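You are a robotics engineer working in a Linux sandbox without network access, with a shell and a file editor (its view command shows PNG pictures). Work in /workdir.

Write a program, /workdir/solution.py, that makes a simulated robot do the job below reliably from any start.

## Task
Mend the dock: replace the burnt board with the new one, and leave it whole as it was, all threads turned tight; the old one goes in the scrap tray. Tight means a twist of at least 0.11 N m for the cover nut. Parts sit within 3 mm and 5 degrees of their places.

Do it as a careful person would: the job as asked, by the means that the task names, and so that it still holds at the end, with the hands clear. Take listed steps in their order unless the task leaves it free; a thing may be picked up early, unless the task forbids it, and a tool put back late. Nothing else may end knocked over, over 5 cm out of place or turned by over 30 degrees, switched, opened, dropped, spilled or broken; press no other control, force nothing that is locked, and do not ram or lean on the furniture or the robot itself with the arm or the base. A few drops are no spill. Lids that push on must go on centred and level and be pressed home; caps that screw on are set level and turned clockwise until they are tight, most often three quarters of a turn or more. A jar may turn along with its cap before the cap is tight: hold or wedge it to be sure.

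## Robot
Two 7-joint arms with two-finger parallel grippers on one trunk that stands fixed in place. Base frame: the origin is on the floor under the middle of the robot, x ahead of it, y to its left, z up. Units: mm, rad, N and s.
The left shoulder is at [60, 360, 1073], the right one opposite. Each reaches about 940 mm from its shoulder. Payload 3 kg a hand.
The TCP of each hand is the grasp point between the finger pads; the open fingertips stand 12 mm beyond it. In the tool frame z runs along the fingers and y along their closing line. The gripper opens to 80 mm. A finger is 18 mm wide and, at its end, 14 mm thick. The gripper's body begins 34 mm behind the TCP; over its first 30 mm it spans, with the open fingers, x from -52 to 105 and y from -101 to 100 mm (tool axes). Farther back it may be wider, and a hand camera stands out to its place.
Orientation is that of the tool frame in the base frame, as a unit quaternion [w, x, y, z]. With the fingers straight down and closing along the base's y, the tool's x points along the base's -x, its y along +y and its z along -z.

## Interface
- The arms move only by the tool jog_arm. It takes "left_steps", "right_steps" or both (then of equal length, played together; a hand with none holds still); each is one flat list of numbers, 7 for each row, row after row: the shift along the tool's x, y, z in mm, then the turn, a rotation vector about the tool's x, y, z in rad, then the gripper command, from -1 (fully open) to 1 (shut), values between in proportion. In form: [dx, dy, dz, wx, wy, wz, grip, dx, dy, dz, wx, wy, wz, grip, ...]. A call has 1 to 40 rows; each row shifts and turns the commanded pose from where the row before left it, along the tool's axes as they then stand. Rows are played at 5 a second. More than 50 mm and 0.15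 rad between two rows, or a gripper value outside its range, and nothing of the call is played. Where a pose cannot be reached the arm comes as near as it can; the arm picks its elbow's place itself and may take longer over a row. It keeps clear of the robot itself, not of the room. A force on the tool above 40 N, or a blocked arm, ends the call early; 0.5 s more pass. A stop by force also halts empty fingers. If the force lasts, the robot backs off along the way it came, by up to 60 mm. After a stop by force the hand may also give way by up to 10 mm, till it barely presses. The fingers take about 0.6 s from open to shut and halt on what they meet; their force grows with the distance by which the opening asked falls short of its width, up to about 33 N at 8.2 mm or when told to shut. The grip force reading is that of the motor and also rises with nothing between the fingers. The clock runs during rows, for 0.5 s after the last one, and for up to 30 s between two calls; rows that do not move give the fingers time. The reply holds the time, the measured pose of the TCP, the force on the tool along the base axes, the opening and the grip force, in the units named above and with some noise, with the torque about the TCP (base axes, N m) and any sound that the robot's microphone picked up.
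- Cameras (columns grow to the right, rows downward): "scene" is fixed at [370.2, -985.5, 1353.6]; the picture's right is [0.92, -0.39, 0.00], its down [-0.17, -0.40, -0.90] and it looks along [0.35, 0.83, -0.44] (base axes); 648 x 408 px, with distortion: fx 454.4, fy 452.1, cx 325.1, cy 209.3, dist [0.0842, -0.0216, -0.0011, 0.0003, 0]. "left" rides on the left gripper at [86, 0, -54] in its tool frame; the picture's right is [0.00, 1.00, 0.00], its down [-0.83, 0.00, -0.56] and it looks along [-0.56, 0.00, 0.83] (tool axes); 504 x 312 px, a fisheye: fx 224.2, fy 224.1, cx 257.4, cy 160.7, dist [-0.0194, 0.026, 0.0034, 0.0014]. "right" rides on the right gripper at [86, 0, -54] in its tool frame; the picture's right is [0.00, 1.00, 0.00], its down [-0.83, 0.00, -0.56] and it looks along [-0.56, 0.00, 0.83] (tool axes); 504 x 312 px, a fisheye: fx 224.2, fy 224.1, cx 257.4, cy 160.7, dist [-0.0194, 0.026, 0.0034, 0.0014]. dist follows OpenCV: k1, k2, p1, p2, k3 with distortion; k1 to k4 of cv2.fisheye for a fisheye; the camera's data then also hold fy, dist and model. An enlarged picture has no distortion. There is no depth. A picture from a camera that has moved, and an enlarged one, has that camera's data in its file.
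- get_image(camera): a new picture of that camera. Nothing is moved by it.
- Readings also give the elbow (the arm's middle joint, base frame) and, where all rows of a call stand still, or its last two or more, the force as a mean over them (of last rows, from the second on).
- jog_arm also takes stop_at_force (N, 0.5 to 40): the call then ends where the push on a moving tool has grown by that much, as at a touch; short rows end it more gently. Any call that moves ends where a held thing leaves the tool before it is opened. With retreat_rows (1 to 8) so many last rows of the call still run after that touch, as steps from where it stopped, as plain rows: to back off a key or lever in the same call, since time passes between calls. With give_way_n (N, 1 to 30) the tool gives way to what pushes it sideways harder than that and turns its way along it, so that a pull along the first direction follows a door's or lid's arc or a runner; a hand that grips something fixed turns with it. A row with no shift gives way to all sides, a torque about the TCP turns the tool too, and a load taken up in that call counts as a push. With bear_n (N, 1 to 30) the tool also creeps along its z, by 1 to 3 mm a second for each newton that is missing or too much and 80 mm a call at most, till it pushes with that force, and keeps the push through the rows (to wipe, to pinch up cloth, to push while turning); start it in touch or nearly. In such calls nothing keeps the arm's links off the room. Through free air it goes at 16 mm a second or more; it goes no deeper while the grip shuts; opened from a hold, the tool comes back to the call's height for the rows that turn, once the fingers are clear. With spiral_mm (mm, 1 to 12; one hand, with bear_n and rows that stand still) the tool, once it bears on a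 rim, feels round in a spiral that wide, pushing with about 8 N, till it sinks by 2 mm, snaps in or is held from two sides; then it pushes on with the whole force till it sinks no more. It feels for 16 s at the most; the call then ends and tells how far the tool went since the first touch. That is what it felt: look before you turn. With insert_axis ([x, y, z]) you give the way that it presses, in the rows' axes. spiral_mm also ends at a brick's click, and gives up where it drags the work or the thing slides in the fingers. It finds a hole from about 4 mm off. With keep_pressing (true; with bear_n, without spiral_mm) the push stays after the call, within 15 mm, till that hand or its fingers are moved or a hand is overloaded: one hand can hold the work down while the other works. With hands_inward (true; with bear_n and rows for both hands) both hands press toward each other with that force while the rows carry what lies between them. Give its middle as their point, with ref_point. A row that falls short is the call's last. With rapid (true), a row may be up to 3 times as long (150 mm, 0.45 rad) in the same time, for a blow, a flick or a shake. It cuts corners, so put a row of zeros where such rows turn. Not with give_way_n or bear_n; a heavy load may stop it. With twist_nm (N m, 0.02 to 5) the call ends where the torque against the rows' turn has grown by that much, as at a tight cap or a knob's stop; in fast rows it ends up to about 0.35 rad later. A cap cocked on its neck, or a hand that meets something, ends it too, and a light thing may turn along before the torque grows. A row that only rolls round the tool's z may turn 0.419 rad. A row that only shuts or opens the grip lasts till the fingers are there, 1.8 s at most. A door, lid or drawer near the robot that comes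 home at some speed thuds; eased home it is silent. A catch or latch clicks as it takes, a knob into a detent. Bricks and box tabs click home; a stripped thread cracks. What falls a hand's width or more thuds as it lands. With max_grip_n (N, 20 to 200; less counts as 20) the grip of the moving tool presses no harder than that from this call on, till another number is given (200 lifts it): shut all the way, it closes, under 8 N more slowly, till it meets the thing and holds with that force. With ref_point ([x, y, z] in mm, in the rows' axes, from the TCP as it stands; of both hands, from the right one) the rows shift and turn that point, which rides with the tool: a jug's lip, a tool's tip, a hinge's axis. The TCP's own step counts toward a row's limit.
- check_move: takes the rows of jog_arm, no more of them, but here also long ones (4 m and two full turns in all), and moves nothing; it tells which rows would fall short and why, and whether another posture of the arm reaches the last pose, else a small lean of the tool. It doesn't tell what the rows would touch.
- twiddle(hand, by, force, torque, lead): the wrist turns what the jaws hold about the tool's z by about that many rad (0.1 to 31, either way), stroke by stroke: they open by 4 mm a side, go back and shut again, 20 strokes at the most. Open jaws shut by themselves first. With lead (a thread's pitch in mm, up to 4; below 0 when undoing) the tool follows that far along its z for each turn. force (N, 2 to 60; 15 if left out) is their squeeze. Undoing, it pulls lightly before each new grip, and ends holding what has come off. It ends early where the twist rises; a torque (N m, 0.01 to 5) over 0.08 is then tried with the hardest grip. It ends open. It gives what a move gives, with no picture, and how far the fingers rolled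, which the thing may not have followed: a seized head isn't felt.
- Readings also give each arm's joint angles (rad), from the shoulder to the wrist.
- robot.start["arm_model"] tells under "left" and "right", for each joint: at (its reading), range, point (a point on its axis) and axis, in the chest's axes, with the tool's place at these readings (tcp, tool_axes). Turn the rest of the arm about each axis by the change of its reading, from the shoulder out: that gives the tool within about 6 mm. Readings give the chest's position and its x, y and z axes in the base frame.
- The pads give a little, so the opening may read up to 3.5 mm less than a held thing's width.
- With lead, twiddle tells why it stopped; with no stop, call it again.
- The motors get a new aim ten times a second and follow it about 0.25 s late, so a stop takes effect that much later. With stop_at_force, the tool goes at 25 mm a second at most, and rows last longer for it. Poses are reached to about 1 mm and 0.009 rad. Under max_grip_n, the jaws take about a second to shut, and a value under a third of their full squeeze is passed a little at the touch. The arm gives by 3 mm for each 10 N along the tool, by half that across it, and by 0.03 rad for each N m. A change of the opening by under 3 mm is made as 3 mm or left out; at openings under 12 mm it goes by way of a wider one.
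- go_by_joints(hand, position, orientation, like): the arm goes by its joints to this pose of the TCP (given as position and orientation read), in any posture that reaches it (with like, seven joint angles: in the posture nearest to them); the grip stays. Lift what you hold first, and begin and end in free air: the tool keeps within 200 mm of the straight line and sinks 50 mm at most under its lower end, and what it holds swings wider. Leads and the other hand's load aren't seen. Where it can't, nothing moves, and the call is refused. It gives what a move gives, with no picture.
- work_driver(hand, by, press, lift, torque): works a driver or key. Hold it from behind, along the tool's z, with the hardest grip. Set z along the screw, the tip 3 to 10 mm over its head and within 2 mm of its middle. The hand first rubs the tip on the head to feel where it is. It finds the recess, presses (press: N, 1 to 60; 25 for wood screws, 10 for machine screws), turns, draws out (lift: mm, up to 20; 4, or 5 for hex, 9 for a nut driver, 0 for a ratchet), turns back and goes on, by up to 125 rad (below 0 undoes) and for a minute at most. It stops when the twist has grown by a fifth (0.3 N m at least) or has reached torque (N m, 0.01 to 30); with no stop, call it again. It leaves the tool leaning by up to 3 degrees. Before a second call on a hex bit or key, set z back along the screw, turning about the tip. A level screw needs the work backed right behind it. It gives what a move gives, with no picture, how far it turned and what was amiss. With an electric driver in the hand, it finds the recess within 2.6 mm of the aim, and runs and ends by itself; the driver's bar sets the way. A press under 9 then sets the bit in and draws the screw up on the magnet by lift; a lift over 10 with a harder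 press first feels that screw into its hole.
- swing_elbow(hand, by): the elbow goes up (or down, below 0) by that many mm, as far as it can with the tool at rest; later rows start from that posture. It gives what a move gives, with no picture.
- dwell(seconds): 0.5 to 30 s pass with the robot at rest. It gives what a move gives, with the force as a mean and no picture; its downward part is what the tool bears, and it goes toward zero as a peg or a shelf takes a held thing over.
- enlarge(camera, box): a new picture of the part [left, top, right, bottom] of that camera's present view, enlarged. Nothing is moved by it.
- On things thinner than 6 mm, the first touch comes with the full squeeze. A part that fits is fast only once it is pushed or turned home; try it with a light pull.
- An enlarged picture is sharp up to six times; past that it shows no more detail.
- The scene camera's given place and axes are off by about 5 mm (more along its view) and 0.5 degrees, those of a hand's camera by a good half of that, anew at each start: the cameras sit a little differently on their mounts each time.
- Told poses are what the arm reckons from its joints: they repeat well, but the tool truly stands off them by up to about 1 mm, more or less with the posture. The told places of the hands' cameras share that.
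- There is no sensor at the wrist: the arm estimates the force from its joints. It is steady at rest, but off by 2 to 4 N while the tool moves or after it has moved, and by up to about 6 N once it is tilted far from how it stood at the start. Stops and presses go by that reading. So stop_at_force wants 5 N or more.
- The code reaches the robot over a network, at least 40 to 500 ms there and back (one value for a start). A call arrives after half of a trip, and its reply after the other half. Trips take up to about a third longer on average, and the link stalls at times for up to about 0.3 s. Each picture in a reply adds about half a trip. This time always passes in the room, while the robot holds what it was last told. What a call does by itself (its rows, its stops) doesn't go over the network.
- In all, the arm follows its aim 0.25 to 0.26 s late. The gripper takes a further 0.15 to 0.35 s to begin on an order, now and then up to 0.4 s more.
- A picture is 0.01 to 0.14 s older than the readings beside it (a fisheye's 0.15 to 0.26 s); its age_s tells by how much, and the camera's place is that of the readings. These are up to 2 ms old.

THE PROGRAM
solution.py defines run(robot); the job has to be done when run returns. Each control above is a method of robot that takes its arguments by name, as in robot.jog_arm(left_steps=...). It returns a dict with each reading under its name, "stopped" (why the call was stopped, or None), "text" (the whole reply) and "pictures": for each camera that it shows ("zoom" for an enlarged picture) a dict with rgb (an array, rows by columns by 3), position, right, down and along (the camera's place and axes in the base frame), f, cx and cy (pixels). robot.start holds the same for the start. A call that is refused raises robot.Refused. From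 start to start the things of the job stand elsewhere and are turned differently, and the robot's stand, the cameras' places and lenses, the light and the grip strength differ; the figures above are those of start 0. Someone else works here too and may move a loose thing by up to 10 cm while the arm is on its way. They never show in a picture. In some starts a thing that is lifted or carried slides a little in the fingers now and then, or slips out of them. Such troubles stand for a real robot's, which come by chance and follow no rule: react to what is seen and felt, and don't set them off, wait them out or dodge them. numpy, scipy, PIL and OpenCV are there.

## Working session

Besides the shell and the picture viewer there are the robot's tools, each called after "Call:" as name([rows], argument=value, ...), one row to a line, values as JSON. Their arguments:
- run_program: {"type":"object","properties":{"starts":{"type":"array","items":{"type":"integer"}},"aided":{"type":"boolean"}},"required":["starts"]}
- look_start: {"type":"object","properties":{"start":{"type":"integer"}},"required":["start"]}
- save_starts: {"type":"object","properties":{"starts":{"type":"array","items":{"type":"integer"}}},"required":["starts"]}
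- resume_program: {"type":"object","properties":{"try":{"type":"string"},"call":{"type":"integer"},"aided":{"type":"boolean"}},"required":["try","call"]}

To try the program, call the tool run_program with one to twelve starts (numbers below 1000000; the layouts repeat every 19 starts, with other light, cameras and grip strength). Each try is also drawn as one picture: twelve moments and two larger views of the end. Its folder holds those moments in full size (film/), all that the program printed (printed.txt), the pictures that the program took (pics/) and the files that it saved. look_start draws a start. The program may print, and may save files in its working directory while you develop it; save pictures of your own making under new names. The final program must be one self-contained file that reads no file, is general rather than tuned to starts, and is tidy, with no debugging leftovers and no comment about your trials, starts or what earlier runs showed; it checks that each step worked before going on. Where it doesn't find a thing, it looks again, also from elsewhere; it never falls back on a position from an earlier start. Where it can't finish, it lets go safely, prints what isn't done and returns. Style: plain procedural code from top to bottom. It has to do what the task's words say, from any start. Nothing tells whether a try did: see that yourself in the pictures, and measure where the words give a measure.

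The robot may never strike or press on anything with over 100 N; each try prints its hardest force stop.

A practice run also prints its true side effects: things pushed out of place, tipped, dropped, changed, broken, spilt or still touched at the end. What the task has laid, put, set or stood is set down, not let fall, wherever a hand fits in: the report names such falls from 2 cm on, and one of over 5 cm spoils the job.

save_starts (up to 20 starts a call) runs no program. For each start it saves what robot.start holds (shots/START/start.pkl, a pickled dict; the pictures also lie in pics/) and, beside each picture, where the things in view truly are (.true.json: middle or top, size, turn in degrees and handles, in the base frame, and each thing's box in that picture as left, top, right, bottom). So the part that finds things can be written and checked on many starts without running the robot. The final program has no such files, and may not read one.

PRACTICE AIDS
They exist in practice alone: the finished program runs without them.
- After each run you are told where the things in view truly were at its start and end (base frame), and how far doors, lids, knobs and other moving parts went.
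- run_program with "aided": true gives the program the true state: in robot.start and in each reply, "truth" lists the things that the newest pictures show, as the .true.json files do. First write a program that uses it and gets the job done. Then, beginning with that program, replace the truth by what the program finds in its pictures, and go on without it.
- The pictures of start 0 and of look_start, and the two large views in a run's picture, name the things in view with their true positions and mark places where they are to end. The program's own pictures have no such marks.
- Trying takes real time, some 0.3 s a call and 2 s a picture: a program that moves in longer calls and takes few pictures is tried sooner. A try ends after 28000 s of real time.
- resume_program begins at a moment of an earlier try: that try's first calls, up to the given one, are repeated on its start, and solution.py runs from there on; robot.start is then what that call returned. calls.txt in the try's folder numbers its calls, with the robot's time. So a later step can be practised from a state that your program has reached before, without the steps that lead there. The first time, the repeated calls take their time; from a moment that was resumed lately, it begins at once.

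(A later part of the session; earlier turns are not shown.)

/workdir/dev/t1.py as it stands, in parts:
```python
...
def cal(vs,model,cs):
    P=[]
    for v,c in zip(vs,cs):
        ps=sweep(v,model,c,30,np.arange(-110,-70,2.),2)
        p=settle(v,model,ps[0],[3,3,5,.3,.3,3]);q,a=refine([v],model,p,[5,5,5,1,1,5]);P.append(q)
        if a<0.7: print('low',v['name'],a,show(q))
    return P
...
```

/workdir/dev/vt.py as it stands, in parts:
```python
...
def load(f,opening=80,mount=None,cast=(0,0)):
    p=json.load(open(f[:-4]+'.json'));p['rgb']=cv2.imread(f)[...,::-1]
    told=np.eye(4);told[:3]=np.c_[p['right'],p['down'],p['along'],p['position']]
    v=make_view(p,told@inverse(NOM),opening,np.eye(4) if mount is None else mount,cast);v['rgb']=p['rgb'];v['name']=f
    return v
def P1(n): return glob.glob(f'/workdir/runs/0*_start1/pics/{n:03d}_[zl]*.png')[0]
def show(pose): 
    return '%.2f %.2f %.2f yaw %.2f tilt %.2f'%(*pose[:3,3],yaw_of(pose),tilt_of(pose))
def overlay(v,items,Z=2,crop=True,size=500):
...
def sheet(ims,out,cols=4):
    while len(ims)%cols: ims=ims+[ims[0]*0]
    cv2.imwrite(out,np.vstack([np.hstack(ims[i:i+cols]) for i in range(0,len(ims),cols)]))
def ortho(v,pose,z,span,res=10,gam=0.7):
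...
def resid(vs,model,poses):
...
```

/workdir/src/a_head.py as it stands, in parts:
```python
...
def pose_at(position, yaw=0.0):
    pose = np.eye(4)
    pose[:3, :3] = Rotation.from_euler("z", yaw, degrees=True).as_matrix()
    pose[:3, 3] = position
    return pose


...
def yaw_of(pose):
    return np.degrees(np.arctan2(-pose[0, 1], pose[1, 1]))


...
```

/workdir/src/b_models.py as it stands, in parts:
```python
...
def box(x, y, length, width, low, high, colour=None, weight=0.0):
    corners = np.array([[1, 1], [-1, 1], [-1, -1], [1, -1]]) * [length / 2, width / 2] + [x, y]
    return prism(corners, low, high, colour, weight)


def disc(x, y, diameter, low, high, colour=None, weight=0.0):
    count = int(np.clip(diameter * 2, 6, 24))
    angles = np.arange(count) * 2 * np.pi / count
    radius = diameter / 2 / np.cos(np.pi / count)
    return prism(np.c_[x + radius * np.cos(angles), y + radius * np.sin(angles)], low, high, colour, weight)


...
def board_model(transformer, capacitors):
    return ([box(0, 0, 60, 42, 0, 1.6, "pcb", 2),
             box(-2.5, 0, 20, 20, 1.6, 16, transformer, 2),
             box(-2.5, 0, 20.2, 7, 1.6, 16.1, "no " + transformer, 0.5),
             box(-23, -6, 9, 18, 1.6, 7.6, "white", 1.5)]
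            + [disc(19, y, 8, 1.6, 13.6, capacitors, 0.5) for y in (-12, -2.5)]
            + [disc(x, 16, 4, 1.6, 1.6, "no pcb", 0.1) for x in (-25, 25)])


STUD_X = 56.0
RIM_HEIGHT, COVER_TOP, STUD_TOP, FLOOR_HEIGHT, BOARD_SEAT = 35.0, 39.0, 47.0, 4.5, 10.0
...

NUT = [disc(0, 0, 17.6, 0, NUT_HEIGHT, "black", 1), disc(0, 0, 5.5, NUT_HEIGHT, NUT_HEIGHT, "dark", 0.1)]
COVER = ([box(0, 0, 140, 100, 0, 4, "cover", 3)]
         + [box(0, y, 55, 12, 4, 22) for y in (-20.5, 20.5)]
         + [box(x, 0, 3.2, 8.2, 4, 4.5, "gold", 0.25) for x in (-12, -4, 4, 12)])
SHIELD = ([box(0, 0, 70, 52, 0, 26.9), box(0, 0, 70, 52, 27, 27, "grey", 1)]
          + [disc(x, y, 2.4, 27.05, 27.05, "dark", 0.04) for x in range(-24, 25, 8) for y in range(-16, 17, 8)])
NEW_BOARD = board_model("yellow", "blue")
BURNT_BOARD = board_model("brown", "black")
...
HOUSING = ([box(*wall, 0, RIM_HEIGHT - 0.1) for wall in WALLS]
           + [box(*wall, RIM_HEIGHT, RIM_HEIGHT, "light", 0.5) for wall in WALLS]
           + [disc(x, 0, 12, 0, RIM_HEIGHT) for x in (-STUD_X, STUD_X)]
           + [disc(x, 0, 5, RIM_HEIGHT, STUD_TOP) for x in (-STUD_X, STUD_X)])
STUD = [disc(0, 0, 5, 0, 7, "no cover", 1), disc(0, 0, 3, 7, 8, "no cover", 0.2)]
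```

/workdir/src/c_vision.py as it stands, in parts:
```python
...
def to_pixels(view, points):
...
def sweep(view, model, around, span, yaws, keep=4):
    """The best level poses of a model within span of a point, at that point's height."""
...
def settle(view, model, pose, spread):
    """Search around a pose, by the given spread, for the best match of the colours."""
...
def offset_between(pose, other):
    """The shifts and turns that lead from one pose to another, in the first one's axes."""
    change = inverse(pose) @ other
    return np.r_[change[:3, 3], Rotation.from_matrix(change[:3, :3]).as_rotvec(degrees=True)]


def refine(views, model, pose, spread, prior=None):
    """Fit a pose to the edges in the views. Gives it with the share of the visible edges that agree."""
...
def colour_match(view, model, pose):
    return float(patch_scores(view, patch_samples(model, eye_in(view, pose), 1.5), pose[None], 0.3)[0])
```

View /tmp/m/a.png

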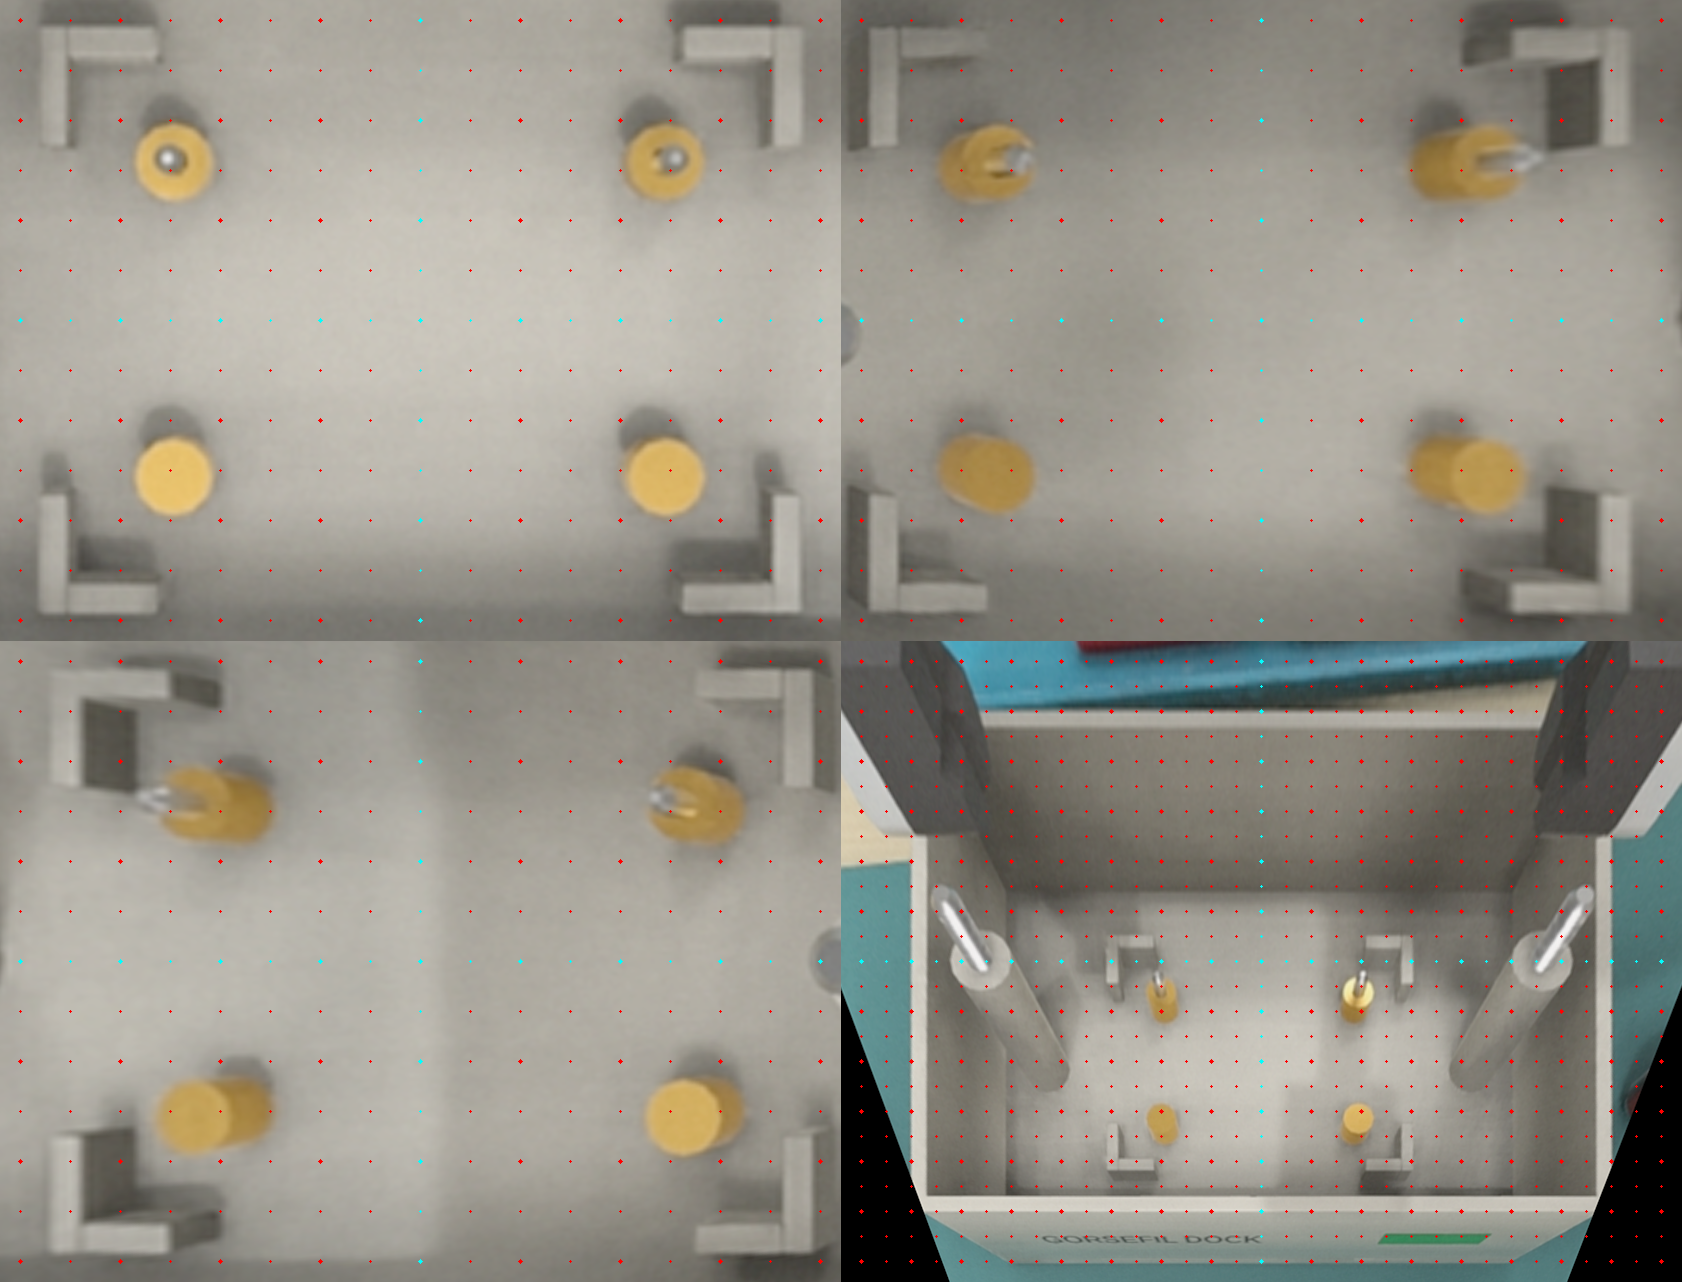

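```bash
cd /workdir; cat > dev/t4.py <<'E'
exec(open('/workdir/dev/t1.py').read().split('if __name__')[0])
M=np.load('dev/M1.npy')
B0=[box(0,0,60,42,0,1.6,'pcb',2),box(-2.5,0,20,20,1.6,16),box(-23,-6,9,18,1.6,7.6)]+[disc(19,y,8,1.6,13.6) for y in(-12,-2.5)]
vs=[load(P1(n),60,M) for n in (12,217,219)];P=[]
for v in vs:
    ps=sweep(v,NEW_BOARD,[640,360,858],30,np.arange(-180,180,8.),2)
    p=settle(v,NEW_BOARD,ps[0],[3,3,4,2,2,4]);q,a=refine([v],B0,p,[5,5,5,.3,.3,5],pose_at(p[:3,3],yaw_of(p)));P.append(q);print(show(ps[0]),show(p),show(q),a)
resid(vs,B0,P)
ims=[ortho(v,p,z,(33,25),8) for z in (1.6,8.5,16) for v,p in zip(vs,P)]
sheet(ims,'/tmp/m/a.png',3)
E
python3 dev/t4.py
```

```text
640.00 360.00 858.00 yaw -20.00 tilt 0.00 639.78 359.86 857.75 yaw -20.72 tilt 0.67 640.12 359.85 857.70 yaw -20.92 tilt 0.03 0.9696407578885555
640.00 360.00 858.00 yaw -20.00 tilt 0.00 639.28 359.21 856.79 yaw -20.39 tilt 0.72 639.55 358.78 858.20 yaw -21.19 tilt 0.29 0.6920024457476649
638.00 360.00 858.00 yaw -20.00 tilt 0.00 639.87 360.11 855.65 yaw -20.36 tilt 3.99 640.64 359.85 857.45 yaw -20.82 tilt 0.55 0.85223680678367
   (0, 'pcb') +xT 0.01(29) +yB -0.00(24) +yT -0.00(48) -xB -0.04(16) -xT 0.00(32) -yT -0.02(39)
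```

View /tmp/m/a.png

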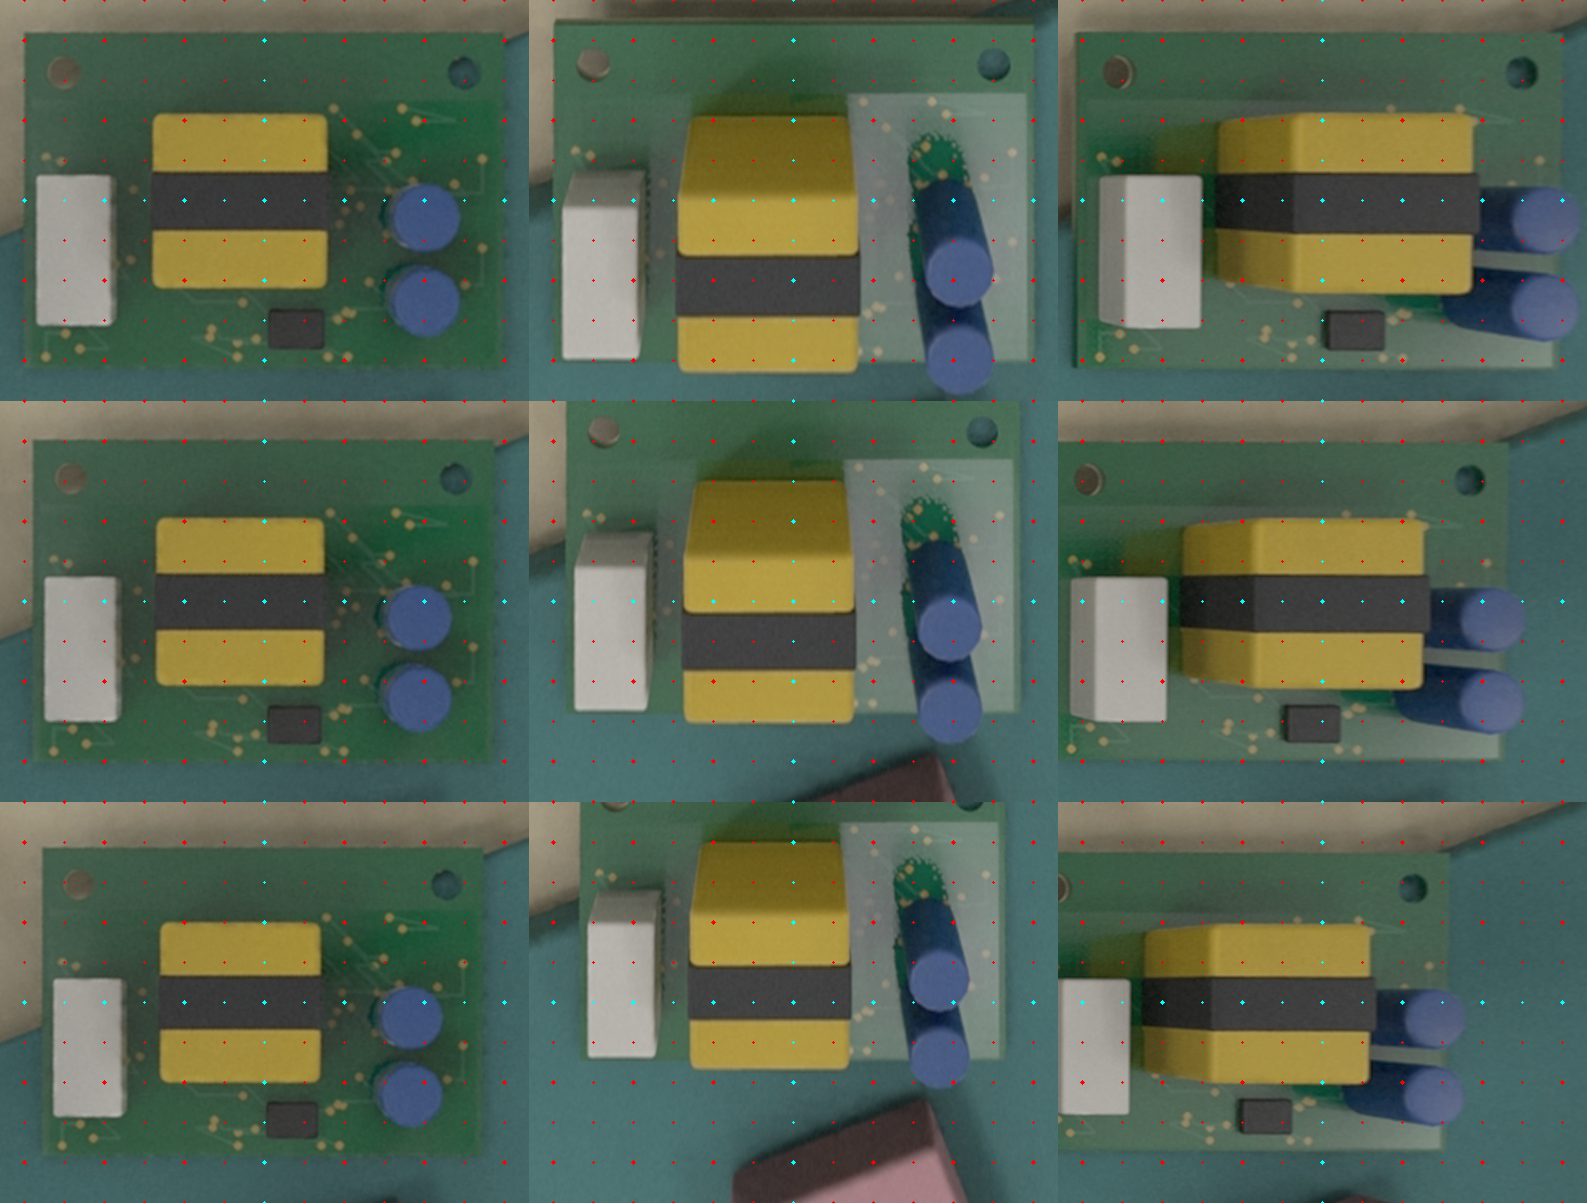

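```bash
cd /workdir; python3 - <<'E'
s=open('src/b_models.py').read()
i=s.index('    return ([box(0, 0, 60');j=s.index('STUD_X = ')
s=s[:i]+'''    return ([box(0, 0, 60, 42, 0, 1.6, "pcb", 2),
             box(-3, 0, 20, 20, 1.6, 15.4, transformer, 2),
             box(-3, 0, 20.3, 6.7, 1.6, 15.8, "no " + transformer, 0.5),
             box(-23, -6, 9, 18, 1.6, 8.6, "white", 1.5)]
            + [disc(19, y, 7.6, 1.6, 12.6, capacitors, 0.5) for y in (-12, -2)]
            + [disc(x, 16, 4, 1.6, 1.6, "no pcb", 0.1) for x in (-25, 25)])


'''+s[j:]
open('src/b_models.py','w').write(s)
E
cat > dev/t4.py <<'E'
exec(open('/workdir/dev/t1.py').read().split('if __name__')[0])
M=np.load('dev/M1.npy');ims=[]
def go(ns,model,c,yaws,sp,sp2,op=60,H=False):
    vs=[load(P1(n),op,M) for n in ns];P=[]
    for v in vs:
        t=time.time()
        ps=sweep(v,model,c,30,yaws,2)
        p=settle(v,model,ps[0],sp);q,a=refine([v],model,p,sp2,pose_at(p[:3,3],yaw_of(p)));P.append(q);print(v['name'][-12:-9],show(p),'|',show(q),round(a,2),round(colour_match(v,model,q),2),round(time.time()-t,1),end=' ')
        if H:
            h=cal([v],HOUSING,[[652,141,858]])[0];print(offset_between(h,q),end='')
        print()
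        ims.append(overlay(v,[(model,q)],size=400))
    resid(vs,model,P)
Y=np.arange(-180,180,8.)
go((12,15,17,217,219),NEW_BOARD,[640,360,858],Y,[3,3,4,2,2,4],[5,5,5,5,5,5])
go((236,238),NEW_BOARD,[652,141,868],Y,[3,3,4,2,2,4],[5,5,5,5,5,5],32,True)
go((126,128,131,133),BURNT_BOARD,[652,141,868],Y,[3,3,4,2,2,4],[5,5,5,5,5,5],60,True)
go((102,104,106,255),SHIELD,[652,141,862.5],Y[:23],[3,3,4,1,1,4],[5,5,5,5,5,5],60,True)
go((272,),NUT,[571,220,858],[0],[2,2,2,.1,.1,.1],[5,5,5,.1,.1,.1],30)
sheet(ims,'/tmp/m/a.png',4)
E
python3 dev/t4.py
```

```text
012 639.92 359.76 857.92 yaw -21.08 tilt 0.83 | 640.08 359.84 857.82 yaw -20.98 tilt 0.11 0.92 0.93 0.2 Traceback (most recent call last):
  File "/workdir/dev/t4.py", line 15, in <module>
    go((12,15,17,217,219),NEW_BOARD,[640,360,858],Y,[3,3,4,2,2,4],[5,5,5,5,5,5])
    ~~^^^^^^^^^^^^^^^^^^^^^^^^^^^^^^^^^^^^^^^^^^^^^^^^^^^^^^^^^^^^^^^^^^^^^^^^^^
  File "/workdir/dev/t4.py", line 8, in go
    p=settle(v,model,ps[0],sp);q,a=refine([v],model,p,sp2,pose_at(p[:3,3],yaw_of(p)));P.append(q);print(v['name'][-12:-9],show(p),'|',show(q),round(a,2),round(colour_match(v,model,q),2),round(time.time()-t,1),end=' ')
                     ~~^^^
IndexError: list index out of range
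```

View /tmp/m/a.png

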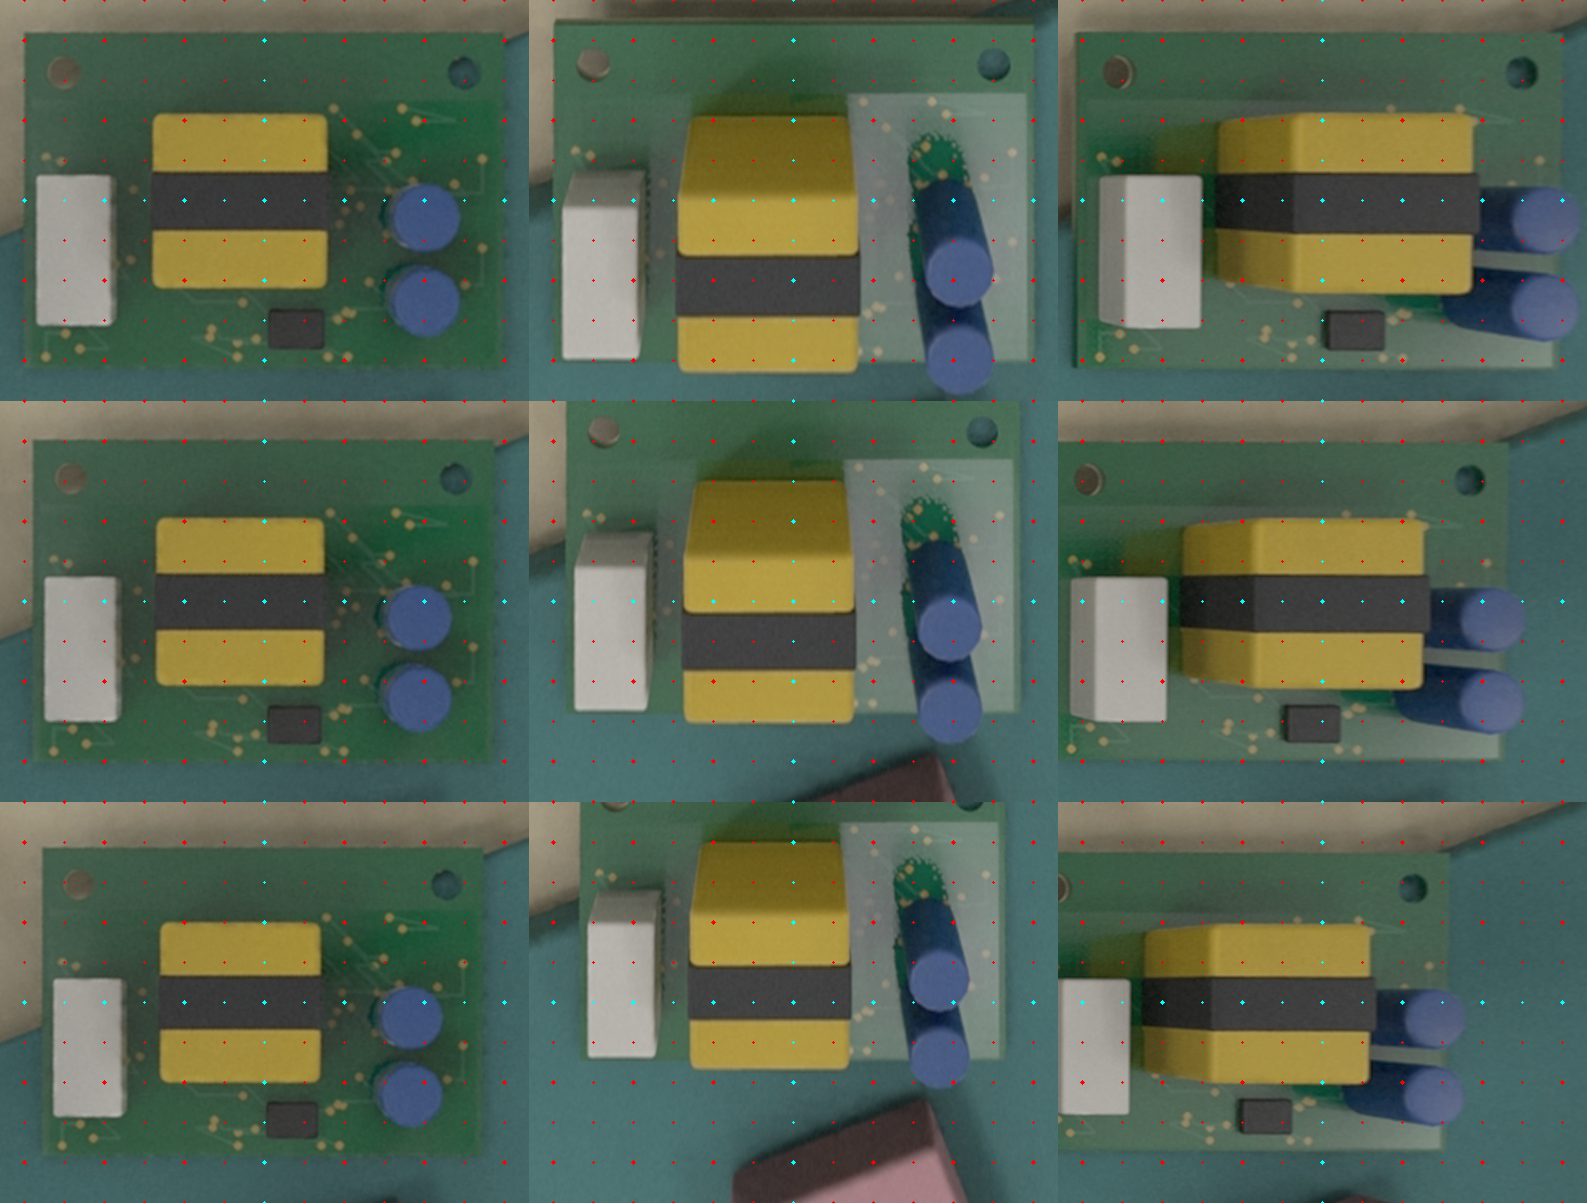

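```bash
cd /workdir; python3 - <<'E'
exec(open('/workdir/dev/vt.py').read())
for n in (15,17):
    v=load(P1(n));print(P1(n),to_pixels(v,np.array([640,360,858.])),v['seen'].mean())
E
sed -i 's/go((12,15,17,217,219)/go((9,12,217,219)/' dev/t4.py; python3 dev/t4.py
```

```text
/workdir/runs/004_start1/pics/015_zoom.png [1235.85 -119.61] 0.9763322
/workdir/runs/003_start1/pics/017_zoom.png [287.33 251.14] 0.9763322
009 640.83 359.38 858.05 yaw -21.36 tilt 0.46 | 641.29 359.38 858.02 yaw -21.04 tilt 0.58 0.88 0.94 0.2 
012 639.92 359.76 857.92 yaw -21.08 tilt 0.83 | 640.08 359.84 857.82 yaw -20.98 tilt 0.11 0.92 0.93 0.2 
217 639.91 359.73 857.84 yaw -20.99 tilt 1.39 | 639.88 359.61 857.91 yaw -21.14 tilt 1.52 0.69 0.83 0.2 
219 639.98 360.06 856.80 yaw -21.04 tilt 0.98 | 640.25 359.95 857.48 yaw -21.04 tilt 0.49 0.83 0.85 0.2 
   (0, 'pcb') +xT 0.03(43) +yB -0.76(24) +yT 0.02(72) -xB -0.19(32) -xT -0.00(32) -yB -0.00(24) -yT 0.03(39)
   (1, 'yellow') +xT -0.05(24) +yB -0.33(8) +yT 0.05(24) -xB -0.29(12) -xT 0.04(11) -yB -0.11(7) -yT 0.03(24) V -0.20(36)
   (2, 'no yellow') +yT 0.10(24) -yT 0.02(24) V 0.06(18)
   (3, 'white') +xB -0.75(13) +xT -0.41(14) +yB -0.76(2) +yT 0.05(9) -xB -0.00(14) -xT -0.05(14) -yB 0.21(3) -yT -0.02(9) V -0.03(23)
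   (4, 'blue') +xT -0.40(15) +yB -0.17(4) +yT -0.10(5) -xB -0.19(10) -xT -0.22(1) -yB 0.13(6) -yT -0.39(10) V 0.08(37)
   (5, 'blue') +xB 0.19(1) +xT -0.57(15) +yB -0.22(8) +yT -0.22(6) -xB -0.50(3) -xT -0.22(1) -yB 0.28(5) -yT -0.49(9) V 0.08(38)
   (6, 'no pcb') +xT -0.11(8) +yT 0.17(8) -xT 0.15(8) -yT 0.05(8)
   (7, 'no pcb') +xT -0.02(8) +yT 0.00(8) -xT 0.02(8) -yT -0.01(8)
236 651.52 141.13 865.77 yaw -95.71 tilt 0.32 | 651.55 141.27 866.99 yaw -95.83 tilt 0.39 0.74 0.83 0.2 [ 0.33  0.2   9.37  0.41  0.31 -0.21]
238 654.26 141.45 865.59 yaw -96.21 tilt 2.11 | 653.23 141.50 867.86 yaw -96.00 tilt 0.19 0.62 0.57 0.2 [-0.25  0.56  9.7  -0.16 -0.07 -0.24]
   (0, 'pcb') +xT 0.06(11) +yT 0.01(28) -xB -0.15(16) -xT 0.10(8) -yB -0.10(24) -yT 0.14(11)
   (1, 'yellow') +xT -0.14(10) +yT -0.16(16) -xB -0.18(5) -xT 0.03(5) -yB -0.37(8) -yT 0.08(8) V -0.19(24)
   (2, 'no yellow') +yT 0.01(16) -yT 0.01(8) V 0.02(12)
   (3, 'white') +xB -1.08(7) +xT -0.61(7) +yT -0.27(6) -xT -0.03(7) -yB 0.10(3) -yT 0.02(3) V -0.04(8)
   (4, 'blue') +xB 0.00(1) +xT -0.78(7) +yT -0.65(3) -xB -0.15(3) -xT -0.37(1) -yB 0.10(6) -yT -0.40(2) V 0.00(19)
   (5, 'blue') +xT -0.82(7) +yT -0.84(6) -xB -0.15(1) -xT -0.45(1) -yT -0.60(2) V -0.04(15)
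   (6, 'no pcb') +xT 0.15(3) +yT 0.36(3) -xT 0.46(4) -yT -1.08(4)
   (7, 'no pcb') +xT 0.93(1) +yT 0.15(2) -yT -0.23(2)
126 652.41 142.61 867.17 yaw -94.86 tilt 1.25 | 652.69 142.94 867.47 yaw -95.14 tilt 0.43 0.53 0.47 0.2 [15.17  0.27  9.59 -0.26  0.12  0.2 ]
128 652.44 142.90 864.70 yaw -95.22 tilt 0.94 | 652.35 143.07 865.31 yaw -95.11 tilt 1.11 0.78 0.64 0.2 [-9.92 -0.24  9.9  -0.85 -0.19  0.13]
131 652.51 142.56 866.60 yaw -95.67 tilt 1.02 | 652.52 142.60 867.39 yaw -95.86 tilt 0.55 0.55 0.59 0.2 [-0.5  -0.15  9.62  0.44 -0.54 -0.01]
133 650.25 147.05 864.37 yaw -91.64 tilt 5.60 | 650.44 146.64 865.40 yaw -91.78 tilt 6.52 0.28 0.4 0.3 [-3.61 -1.83  7.43 -1.11 -6.38  3.98]
   (0, 'pcb') +xB -0.07(13) +xT 0.01(21) +yB 0.01(20) +yT 0.03(53) -xT 0.00(42) -yB -0.14(22) -yT 0.03(36)
   (1, 'brown') +xT -0.09(10) +yT -0.10(24) -xT -0.07(18) -yB -0.55(1) -yT -0.12(19) V -0.32(11)
   (2, 'no brown') +yT 0.08(24) -yT 0.31(19) V 0.00(2)
   (3, 'white') +xB -0.44(14) +yB 0.20(1) +yT 0.04(8) -xT -0.07(17) -yB 0.04(3) -yT 0.04(9) V -0.15(13)
   (4, 'black') +xB -0.63(2) +xT 0.17(7) +yB -0.75(3) +yT -0.71(5) -xB -1.16(3) -xT -0.62(2) -yB 1.07(2) -yT -0.01(6) V -0.27(16)
   (5, 'black') +xT -0.08(6) +yB -0.14(3) +yT -0.82(6) -xB -1.16(3) -xT 0.59(7) -yB 0.00(2) -yT 0.08(2) V -0.14(14)
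   (6, 'no pcb') +xT 0.16(5) +yT 0.12(7) -xT 0.24(8) -yT 0.01(6)
   (7, 'no pcb') +xT -0.64(4) +yT 0.01(4) -xT 0.17(4) -yT 0.14(5)
102 644.36 150.65 863.79 yaw -5.62 tilt 0.70 | 642.63 151.12 865.11 yaw -4.96 tilt 2.90 0.44 0.51 0.5 [ -8.49 -10.01   6.02  -1.3    2.83  90.5 ]
104 650.41 140.67 862.92 yaw -95.81 tilt 0.32 | 650.69 140.34 861.33 yaw -95.72 tilt 0.55 0.73 0.79 0.4 [ 0.24  0.2   3.14  0.51 -0.53 -0.1 ]
106 652.38 142.32 863.33 yaw -96.06 tilt 0.46 | 652.48 143.31 861.76 yaw -96.03 tilt 0.17 0.75 0.72 0.4 [-0.97 -0.03  3.43 -0.03  0.16 -0.17]
255 650.59 141.31 862.69 yaw -95.65 tilt 0.14 | 650.35 140.56 861.47 yaw -95.71 tilt 0.27 0.85 0.87 0.5 [ 0.89 -0.05  3.6  -0.03  0.01 -0.05]
   (1, 'grey') +xT -0.07(41) +yT 0.02(74) -xT -0.05(7) -yT 0.02(78)
   (2, 'dark') +xT -0.24(260) +yT -0.34(130) -xT -0.29(260) -yT -0.27(130)
272 601.00 238.00 858.00 yaw -0.00 tilt 0.00 | 601.70 238.02 857.99 yaw 0.00 tilt 0.00 0.05 0.0 0.1 
```

```bash
cd /workdir; python3 - <<'E'
s=open('src/b_models.py').read()
s=s.replace('box(-3, 0, 20, 20, 1.6, 15.4','box(-3, 0, 19.8, 19.8, 1.6, 15.4').replace('9, 18, 1.6, 8.6','8.8, 18, 1.6, 8.2').replace('7.6, 1.6, 12.6','7.6, 1.6, 11.9')
s=s.replace('''box(0, 0, 70, 52, 0, 26.9), box(0, 0, 70, 52, 27, 27, "grey", 1)]
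          + [disc(x, y, 2.4, 27.05, 27.05, "dark", 0.04) for x in range(-24, 25, 8) for y in range(-16, 17, 8)])''','''box(0, 0, 69.2, 51.4, 0, 26.9), box(0, 0, 69.2, 51.4, 27, 27, "grey", 1)]
          + [disc(7.9 * i, 7.9 * j, 2.0, 27.05, 27.05, "dark", 0.04) for i in range(-3, 4) for j in range(-2, 3)])''')
s=s.replace('disc(0, 0, 17.6, 0, NUT','disc(0, 0, 17.8, 0, NUT')
open('src/b_models.py','w').write(s)
E
cat > dev/t5.py <<'E'
exec(open('/workdir/dev/t4.py').read().split('Y=np')[0])
Y=np.arange(-180,180,8.)
go((104,106,255,263,269,112),SHIELD,[652,141,862.5],np.arange(-104,-80,4.),[3,3,4,1,1,4],[5,5,5,5,5,5],60,True);ims[:]=ims[1:2]
v=load(P1(272),30,M);c=v['tool'][:3,3]
go((272,),NUT,[c[0],c[1],858],[0],[2,2,2,.1,.1,.1],[5,5,5,.1,.1,.1],30)
for f in ['runs/004_start1/pics/002_zoom.png','runs/004_start1/pics/005_zoom.png']+[f'runs/011_start{s}/pics/022_zoom.png' for s in (3,8,10,15)]:
    v=load(f,30,M if 'start1/' in f else None);c=v['tool'][:3,3]
    ps=sweep(v,NUT,[c[0],c[1],897],20,[0]);p=settle(v,NUT,ps[0],[2,2,3,.1,.1,.1]);q,a=refine([v],NUT,p,[5,5,5,.1,.1,.1]);print(c,show(p),'|',show(q),round(a,2),round(colour_match(v,NUT,q),2));resid([v],NUT,[q]);ims.append(overlay(v,[(NUT,q)],size=400))
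DOWN=np.diag([-1.,1,-1,1])
def held(n,model,op,x,z,yaw=0,sp=[3,.3,3,.5,4,.5]):
    v=load(P1(n),op,M);g=v['tool']@DOWN@pose_at([0,0,-z],yaw)@pose_at([-x,0,0])
    p=settle(v,model,g,sp);q,a=refine([v],model,p,[5,1,5,1,8,1],g);print(n,offset_between(g,p),offset_between(g,q),round(a,2),round(colour_match(v,model,q),2));ims.append(overlay(v,[(model,q)],size=400))
for n in (225,227,229,232): held(n,NEW_BOARD,19.4,-3,16.5)
held(185,BURNT_BOARD,19.4,-3,16.5,180)
for n in (248,250): held(n,SHIELD,51.3,0,28)
held(94,COVER,52.7,0,19)
for n in (276,280,282): held(n,NUT,16.5,0,13.5,0,[1,.3,3,.3,.3,.1])
v=load(P1(53),16.5,M);g=pose_at([657.5,197.3,897]);p=settle(v,STUD,g,[2,2,.3,.1,.1,.1]);q,a=refine([v],STUD,p,[5,5,.3,.1,.1,.1],g);print(show(p),show(q),a,colour_match(v,STUD,q));resid([v],STUD,[q]);ims.append(overlay(v,[(STUD,q)],size=400))
sheet(ims,'/tmp/m/a.png',5)
E
python3 dev/t5.py
```

```text
104 649.66 132.88 865.00 yaw -95.83 tilt 0.20 | 649.61 132.64 864.03 yaw -95.74 tilt 0.54 0.78 0.71 0.4 [ 8.01 -0.13  5.84 -0.17 -0.37 -0.11]
106 652.32 141.40 864.64 yaw -96.04 tilt 0.53 | 652.44 142.15 863.56 yaw -96.06 tilt 0.47 0.88 0.73 0.4 [ 0.18  0.03  5.23  0.09  0.49 -0.2 ]
255 650.71 142.29 864.01 yaw -95.66 tilt 0.20 | 650.51 141.72 863.09 yaw -95.66 tilt 0.22 0.94 0.87 0.4 [-0.28 -0.01  5.21  0.   -0.18 -0.01]
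263 651.89 143.62 864.33 yaw -95.71 tilt 0.21 | 651.84 142.76 863.35 yaw -95.76 tilt 0.18 0.93 0.84 0.4 [-0.59  0.03  5.47  0.04 -0.16 -0.07]
269 663.62 113.02 864.03 yaw -95.44 tilt 1.10 | 662.83 112.55 864.14 yaw -95.61 tilt 0.47 0.19 0.14 0.4 low /workdir/runs/010_start1/pics/269_zoom.png 0.39425279179618566 633.99 135.29 875.57 yaw -95.64 tilt 0.45
[ 19.85  31.01 -11.14   0.19   0.17   0.03]
112 652.97 140.91 863.29 yaw -96.28 tilt 0.24 | 653.01 141.58 862.80 yaw -96.24 tilt 0.17 0.94 0.86 0.4 [ 0.37  0.04  5.09  0.26  0.28 -0.21]
   (1, 'grey') +xT -0.17(48) +yT -0.04(136) -xT -0.19(31) -yT -0.07(135)
   (2, 'dark') +xT -0.06(351) +yT -0.09(176) -xT -0.04(352) -yT -0.08(174)
272 569.54 260.82 858.88 yaw -0.00 tilt 0.00 | 574.58 260.42 853.68 yaw 0.00 tilt 0.01 0.66 1.0 0.2 
   (0, 'black') +xT -0.03(6) +yB -0.49(3) +yT 0.07(3) -xB -0.98(6) -yB -0.40(2) -yT 0.23(4) V 0.35(10)
   (1, 'dark') +xT -0.10(2) +yT 0.05(3) -xT 0.32(1) -yT 0.02(1)
[658.21 197.   960.29] 658.02 196.18 900.29 yaw -0.00 tilt 0.00 | 659.68 195.93 898.61 yaw -0.00 tilt 0.01 0.78 1.0
   (0, 'black') +xT 0.01(6) +yB -0.73(3) +yT -0.07(3) -yB -0.97(2) -yT -0.01(4) V 0.07(10)
   (1, 'dark') +xT 0.08(2) +yT 0.07(3) -xT -0.50(2) -yT 0.08(3)
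[658.24 197.97 925.79] 656.73 196.87 898.07 yaw 0.00 tilt 0.01 | 659.18 196.56 896.23 yaw 0.00 tilt 0.01 0.79 0.98
   (0, 'black') +xT -0.02(6) +yB -0.60(2) +yT -0.08(3) -yB -1.01(1) -yT 0.01(4) V 0.02(10)
   (1, 'dark') +xT 0.08(2) +yT 0.06(3) -xT -0.01(3) -yT 0.07(3)
[738.31 193.   935.5 ] 739.16 194.35 899.14 yaw 0.00 tilt 0.00 | 739.11 194.89 899.69 yaw -0.00 tilt 0.01 0.75 1.0
   (0, 'black') +xB -0.97(2) +xT 0.01(4) +yB -0.91(2) -xB -0.95(3) -xT 0.08(3) -yT -0.07(6) V 0.15(10)
   (1, 'dark') +xT 0.10(2) +yT 0.21(3) -xT 0.11(3) -yT 0.03(3)
[721.17  78.13 935.71] 720.55 72.40 898.01 yaw -0.00 tilt 0.00 | 720.58 72.00 897.86 yaw -0.00 tilt 0.01 0.69 0.86
   (0, 'black') +xB -0.67(2) +xT -0.03(3) +yB -0.98(1) -xB -0.93(3) -xT 0.07(3) -yT -0.05(6) V 0.36(10)
   (1, 'dark') +xT 0.09(2) +yT -0.20(3) -xT 0.08(3) -yT -0.02(3)
[627.69 123.78 935.44] 626.19 123.57 900.92 yaw -0.00 tilt 0.01 | 626.14 123.40 900.95 yaw -0.00 tilt 0.01 0.57 0.96
   (0, 'black') +xB -0.07(3) +xT 0.32(3) +yB -0.71(6) -xB -0.37(3) -xT 0.11(3) -yT -0.05(6) V 0.70(10)
   (1, 'dark') +xT 0.32(2) +yT 0.01(3) -xT 0.14(3) -yT -0.22(3)
[775.75 -89.11 936.16] 776.28 -89.95 897.17 yaw -0.00 tilt 0.00 | 776.38 -86.20 894.13 yaw 0.00 tilt 0.00 0.74 1.0
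   (0, 'black') +xB -1.11(1) +xT -0.05(4) +yT -0.02(6) -xB -0.66(1) -xT -0.01(3) V 0.05(10)
   (1, 'dark') +xT 0.12(2) +yT 0.13(3) -xT 0.07(3) -yT 0.09(3)
225 [-1.14 -0.19 -4.52  0.15  2.05  0.03] [-0.37 -0.25 -4.08  0.34  0.85 -0.1 ] 0.78 0.54
227 [-1.44 -0.23 -3.94  0.1   1.05 -0.02] [-0.26 -0.38 -4.21  0.2   0.91 -0.32] 0.91 0.77
229 [-0.6  -0.19 -4.21  0.19  0.69  0.08] [-0.37 -0.22 -4.08  0.51  0.74  0.03] 0.76 0.7
232 [-0.68 -0.11 -4.3   0.19  0.54 -0.16] [-0.11 -0.28 -4.15  0.3   1.3  -0.16] 0.67 0.52
185 [  4.2    0.27  -3.6   -0.32 -16.11  -0.08] [-1.48  0.39 -2.2   0.14 -4.61 -0.67] 0.62 0.45
248 [-1.15 -0.37 -2.26  0.03  0.52  0.1 ] [-0.06 -0.4  -2.86 -0.02 -0.02 -0.08] 0.92 0.8
250 [-0.06 -0.35 -2.8  -0.   -0.26 -0.02] [ 0.19 -0.39 -2.98 -0.04 -0.16 -0.11] 0.93 0.84
94 [ 2.43 -0.29 -1.45  0.04  0.24 -0.29] [ 1.73 -0.4  -0.73  0.18  0.02 -0.22] 0.9 0.88
276 [-0.27 -0.31  1.17 -0.03 -0.11  0.  ] [ 2.43 -0.38 -0.37 -0.32  0.06 -0.  ] 0.71 0.99
280 [ 0.14 -0.57  0.91 -0.05 -0.12  0.04] [ 2.67 -0.41 -0.51 -0.53 -0.11 -0.  ] 0.74 0.6
282 [-2.15  0.68  4.47  0.11 -0.27 -0.03] [ 13.75  -0.62  -4.71   0.01 -22.07  -0.  ] 0.4 0.37
656.60 198.54 897.05 yaw 0.00 tilt 0.01 658.55 196.86 897.13 yaw -0.00 tilt 0.01 0.6795940074053678 0.4290183571477736
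   (0, 'no cover') +xT 0.17(2) +yB 0.11(2) +yT -0.00(1) -xB 0.67(2) -yB 0.19(1) -yT -0.18(1) V -0.10(6)
   (1, 'no cover') +xT 0.27(2) +yB 1.00(1) -yT 0.16(1)
```

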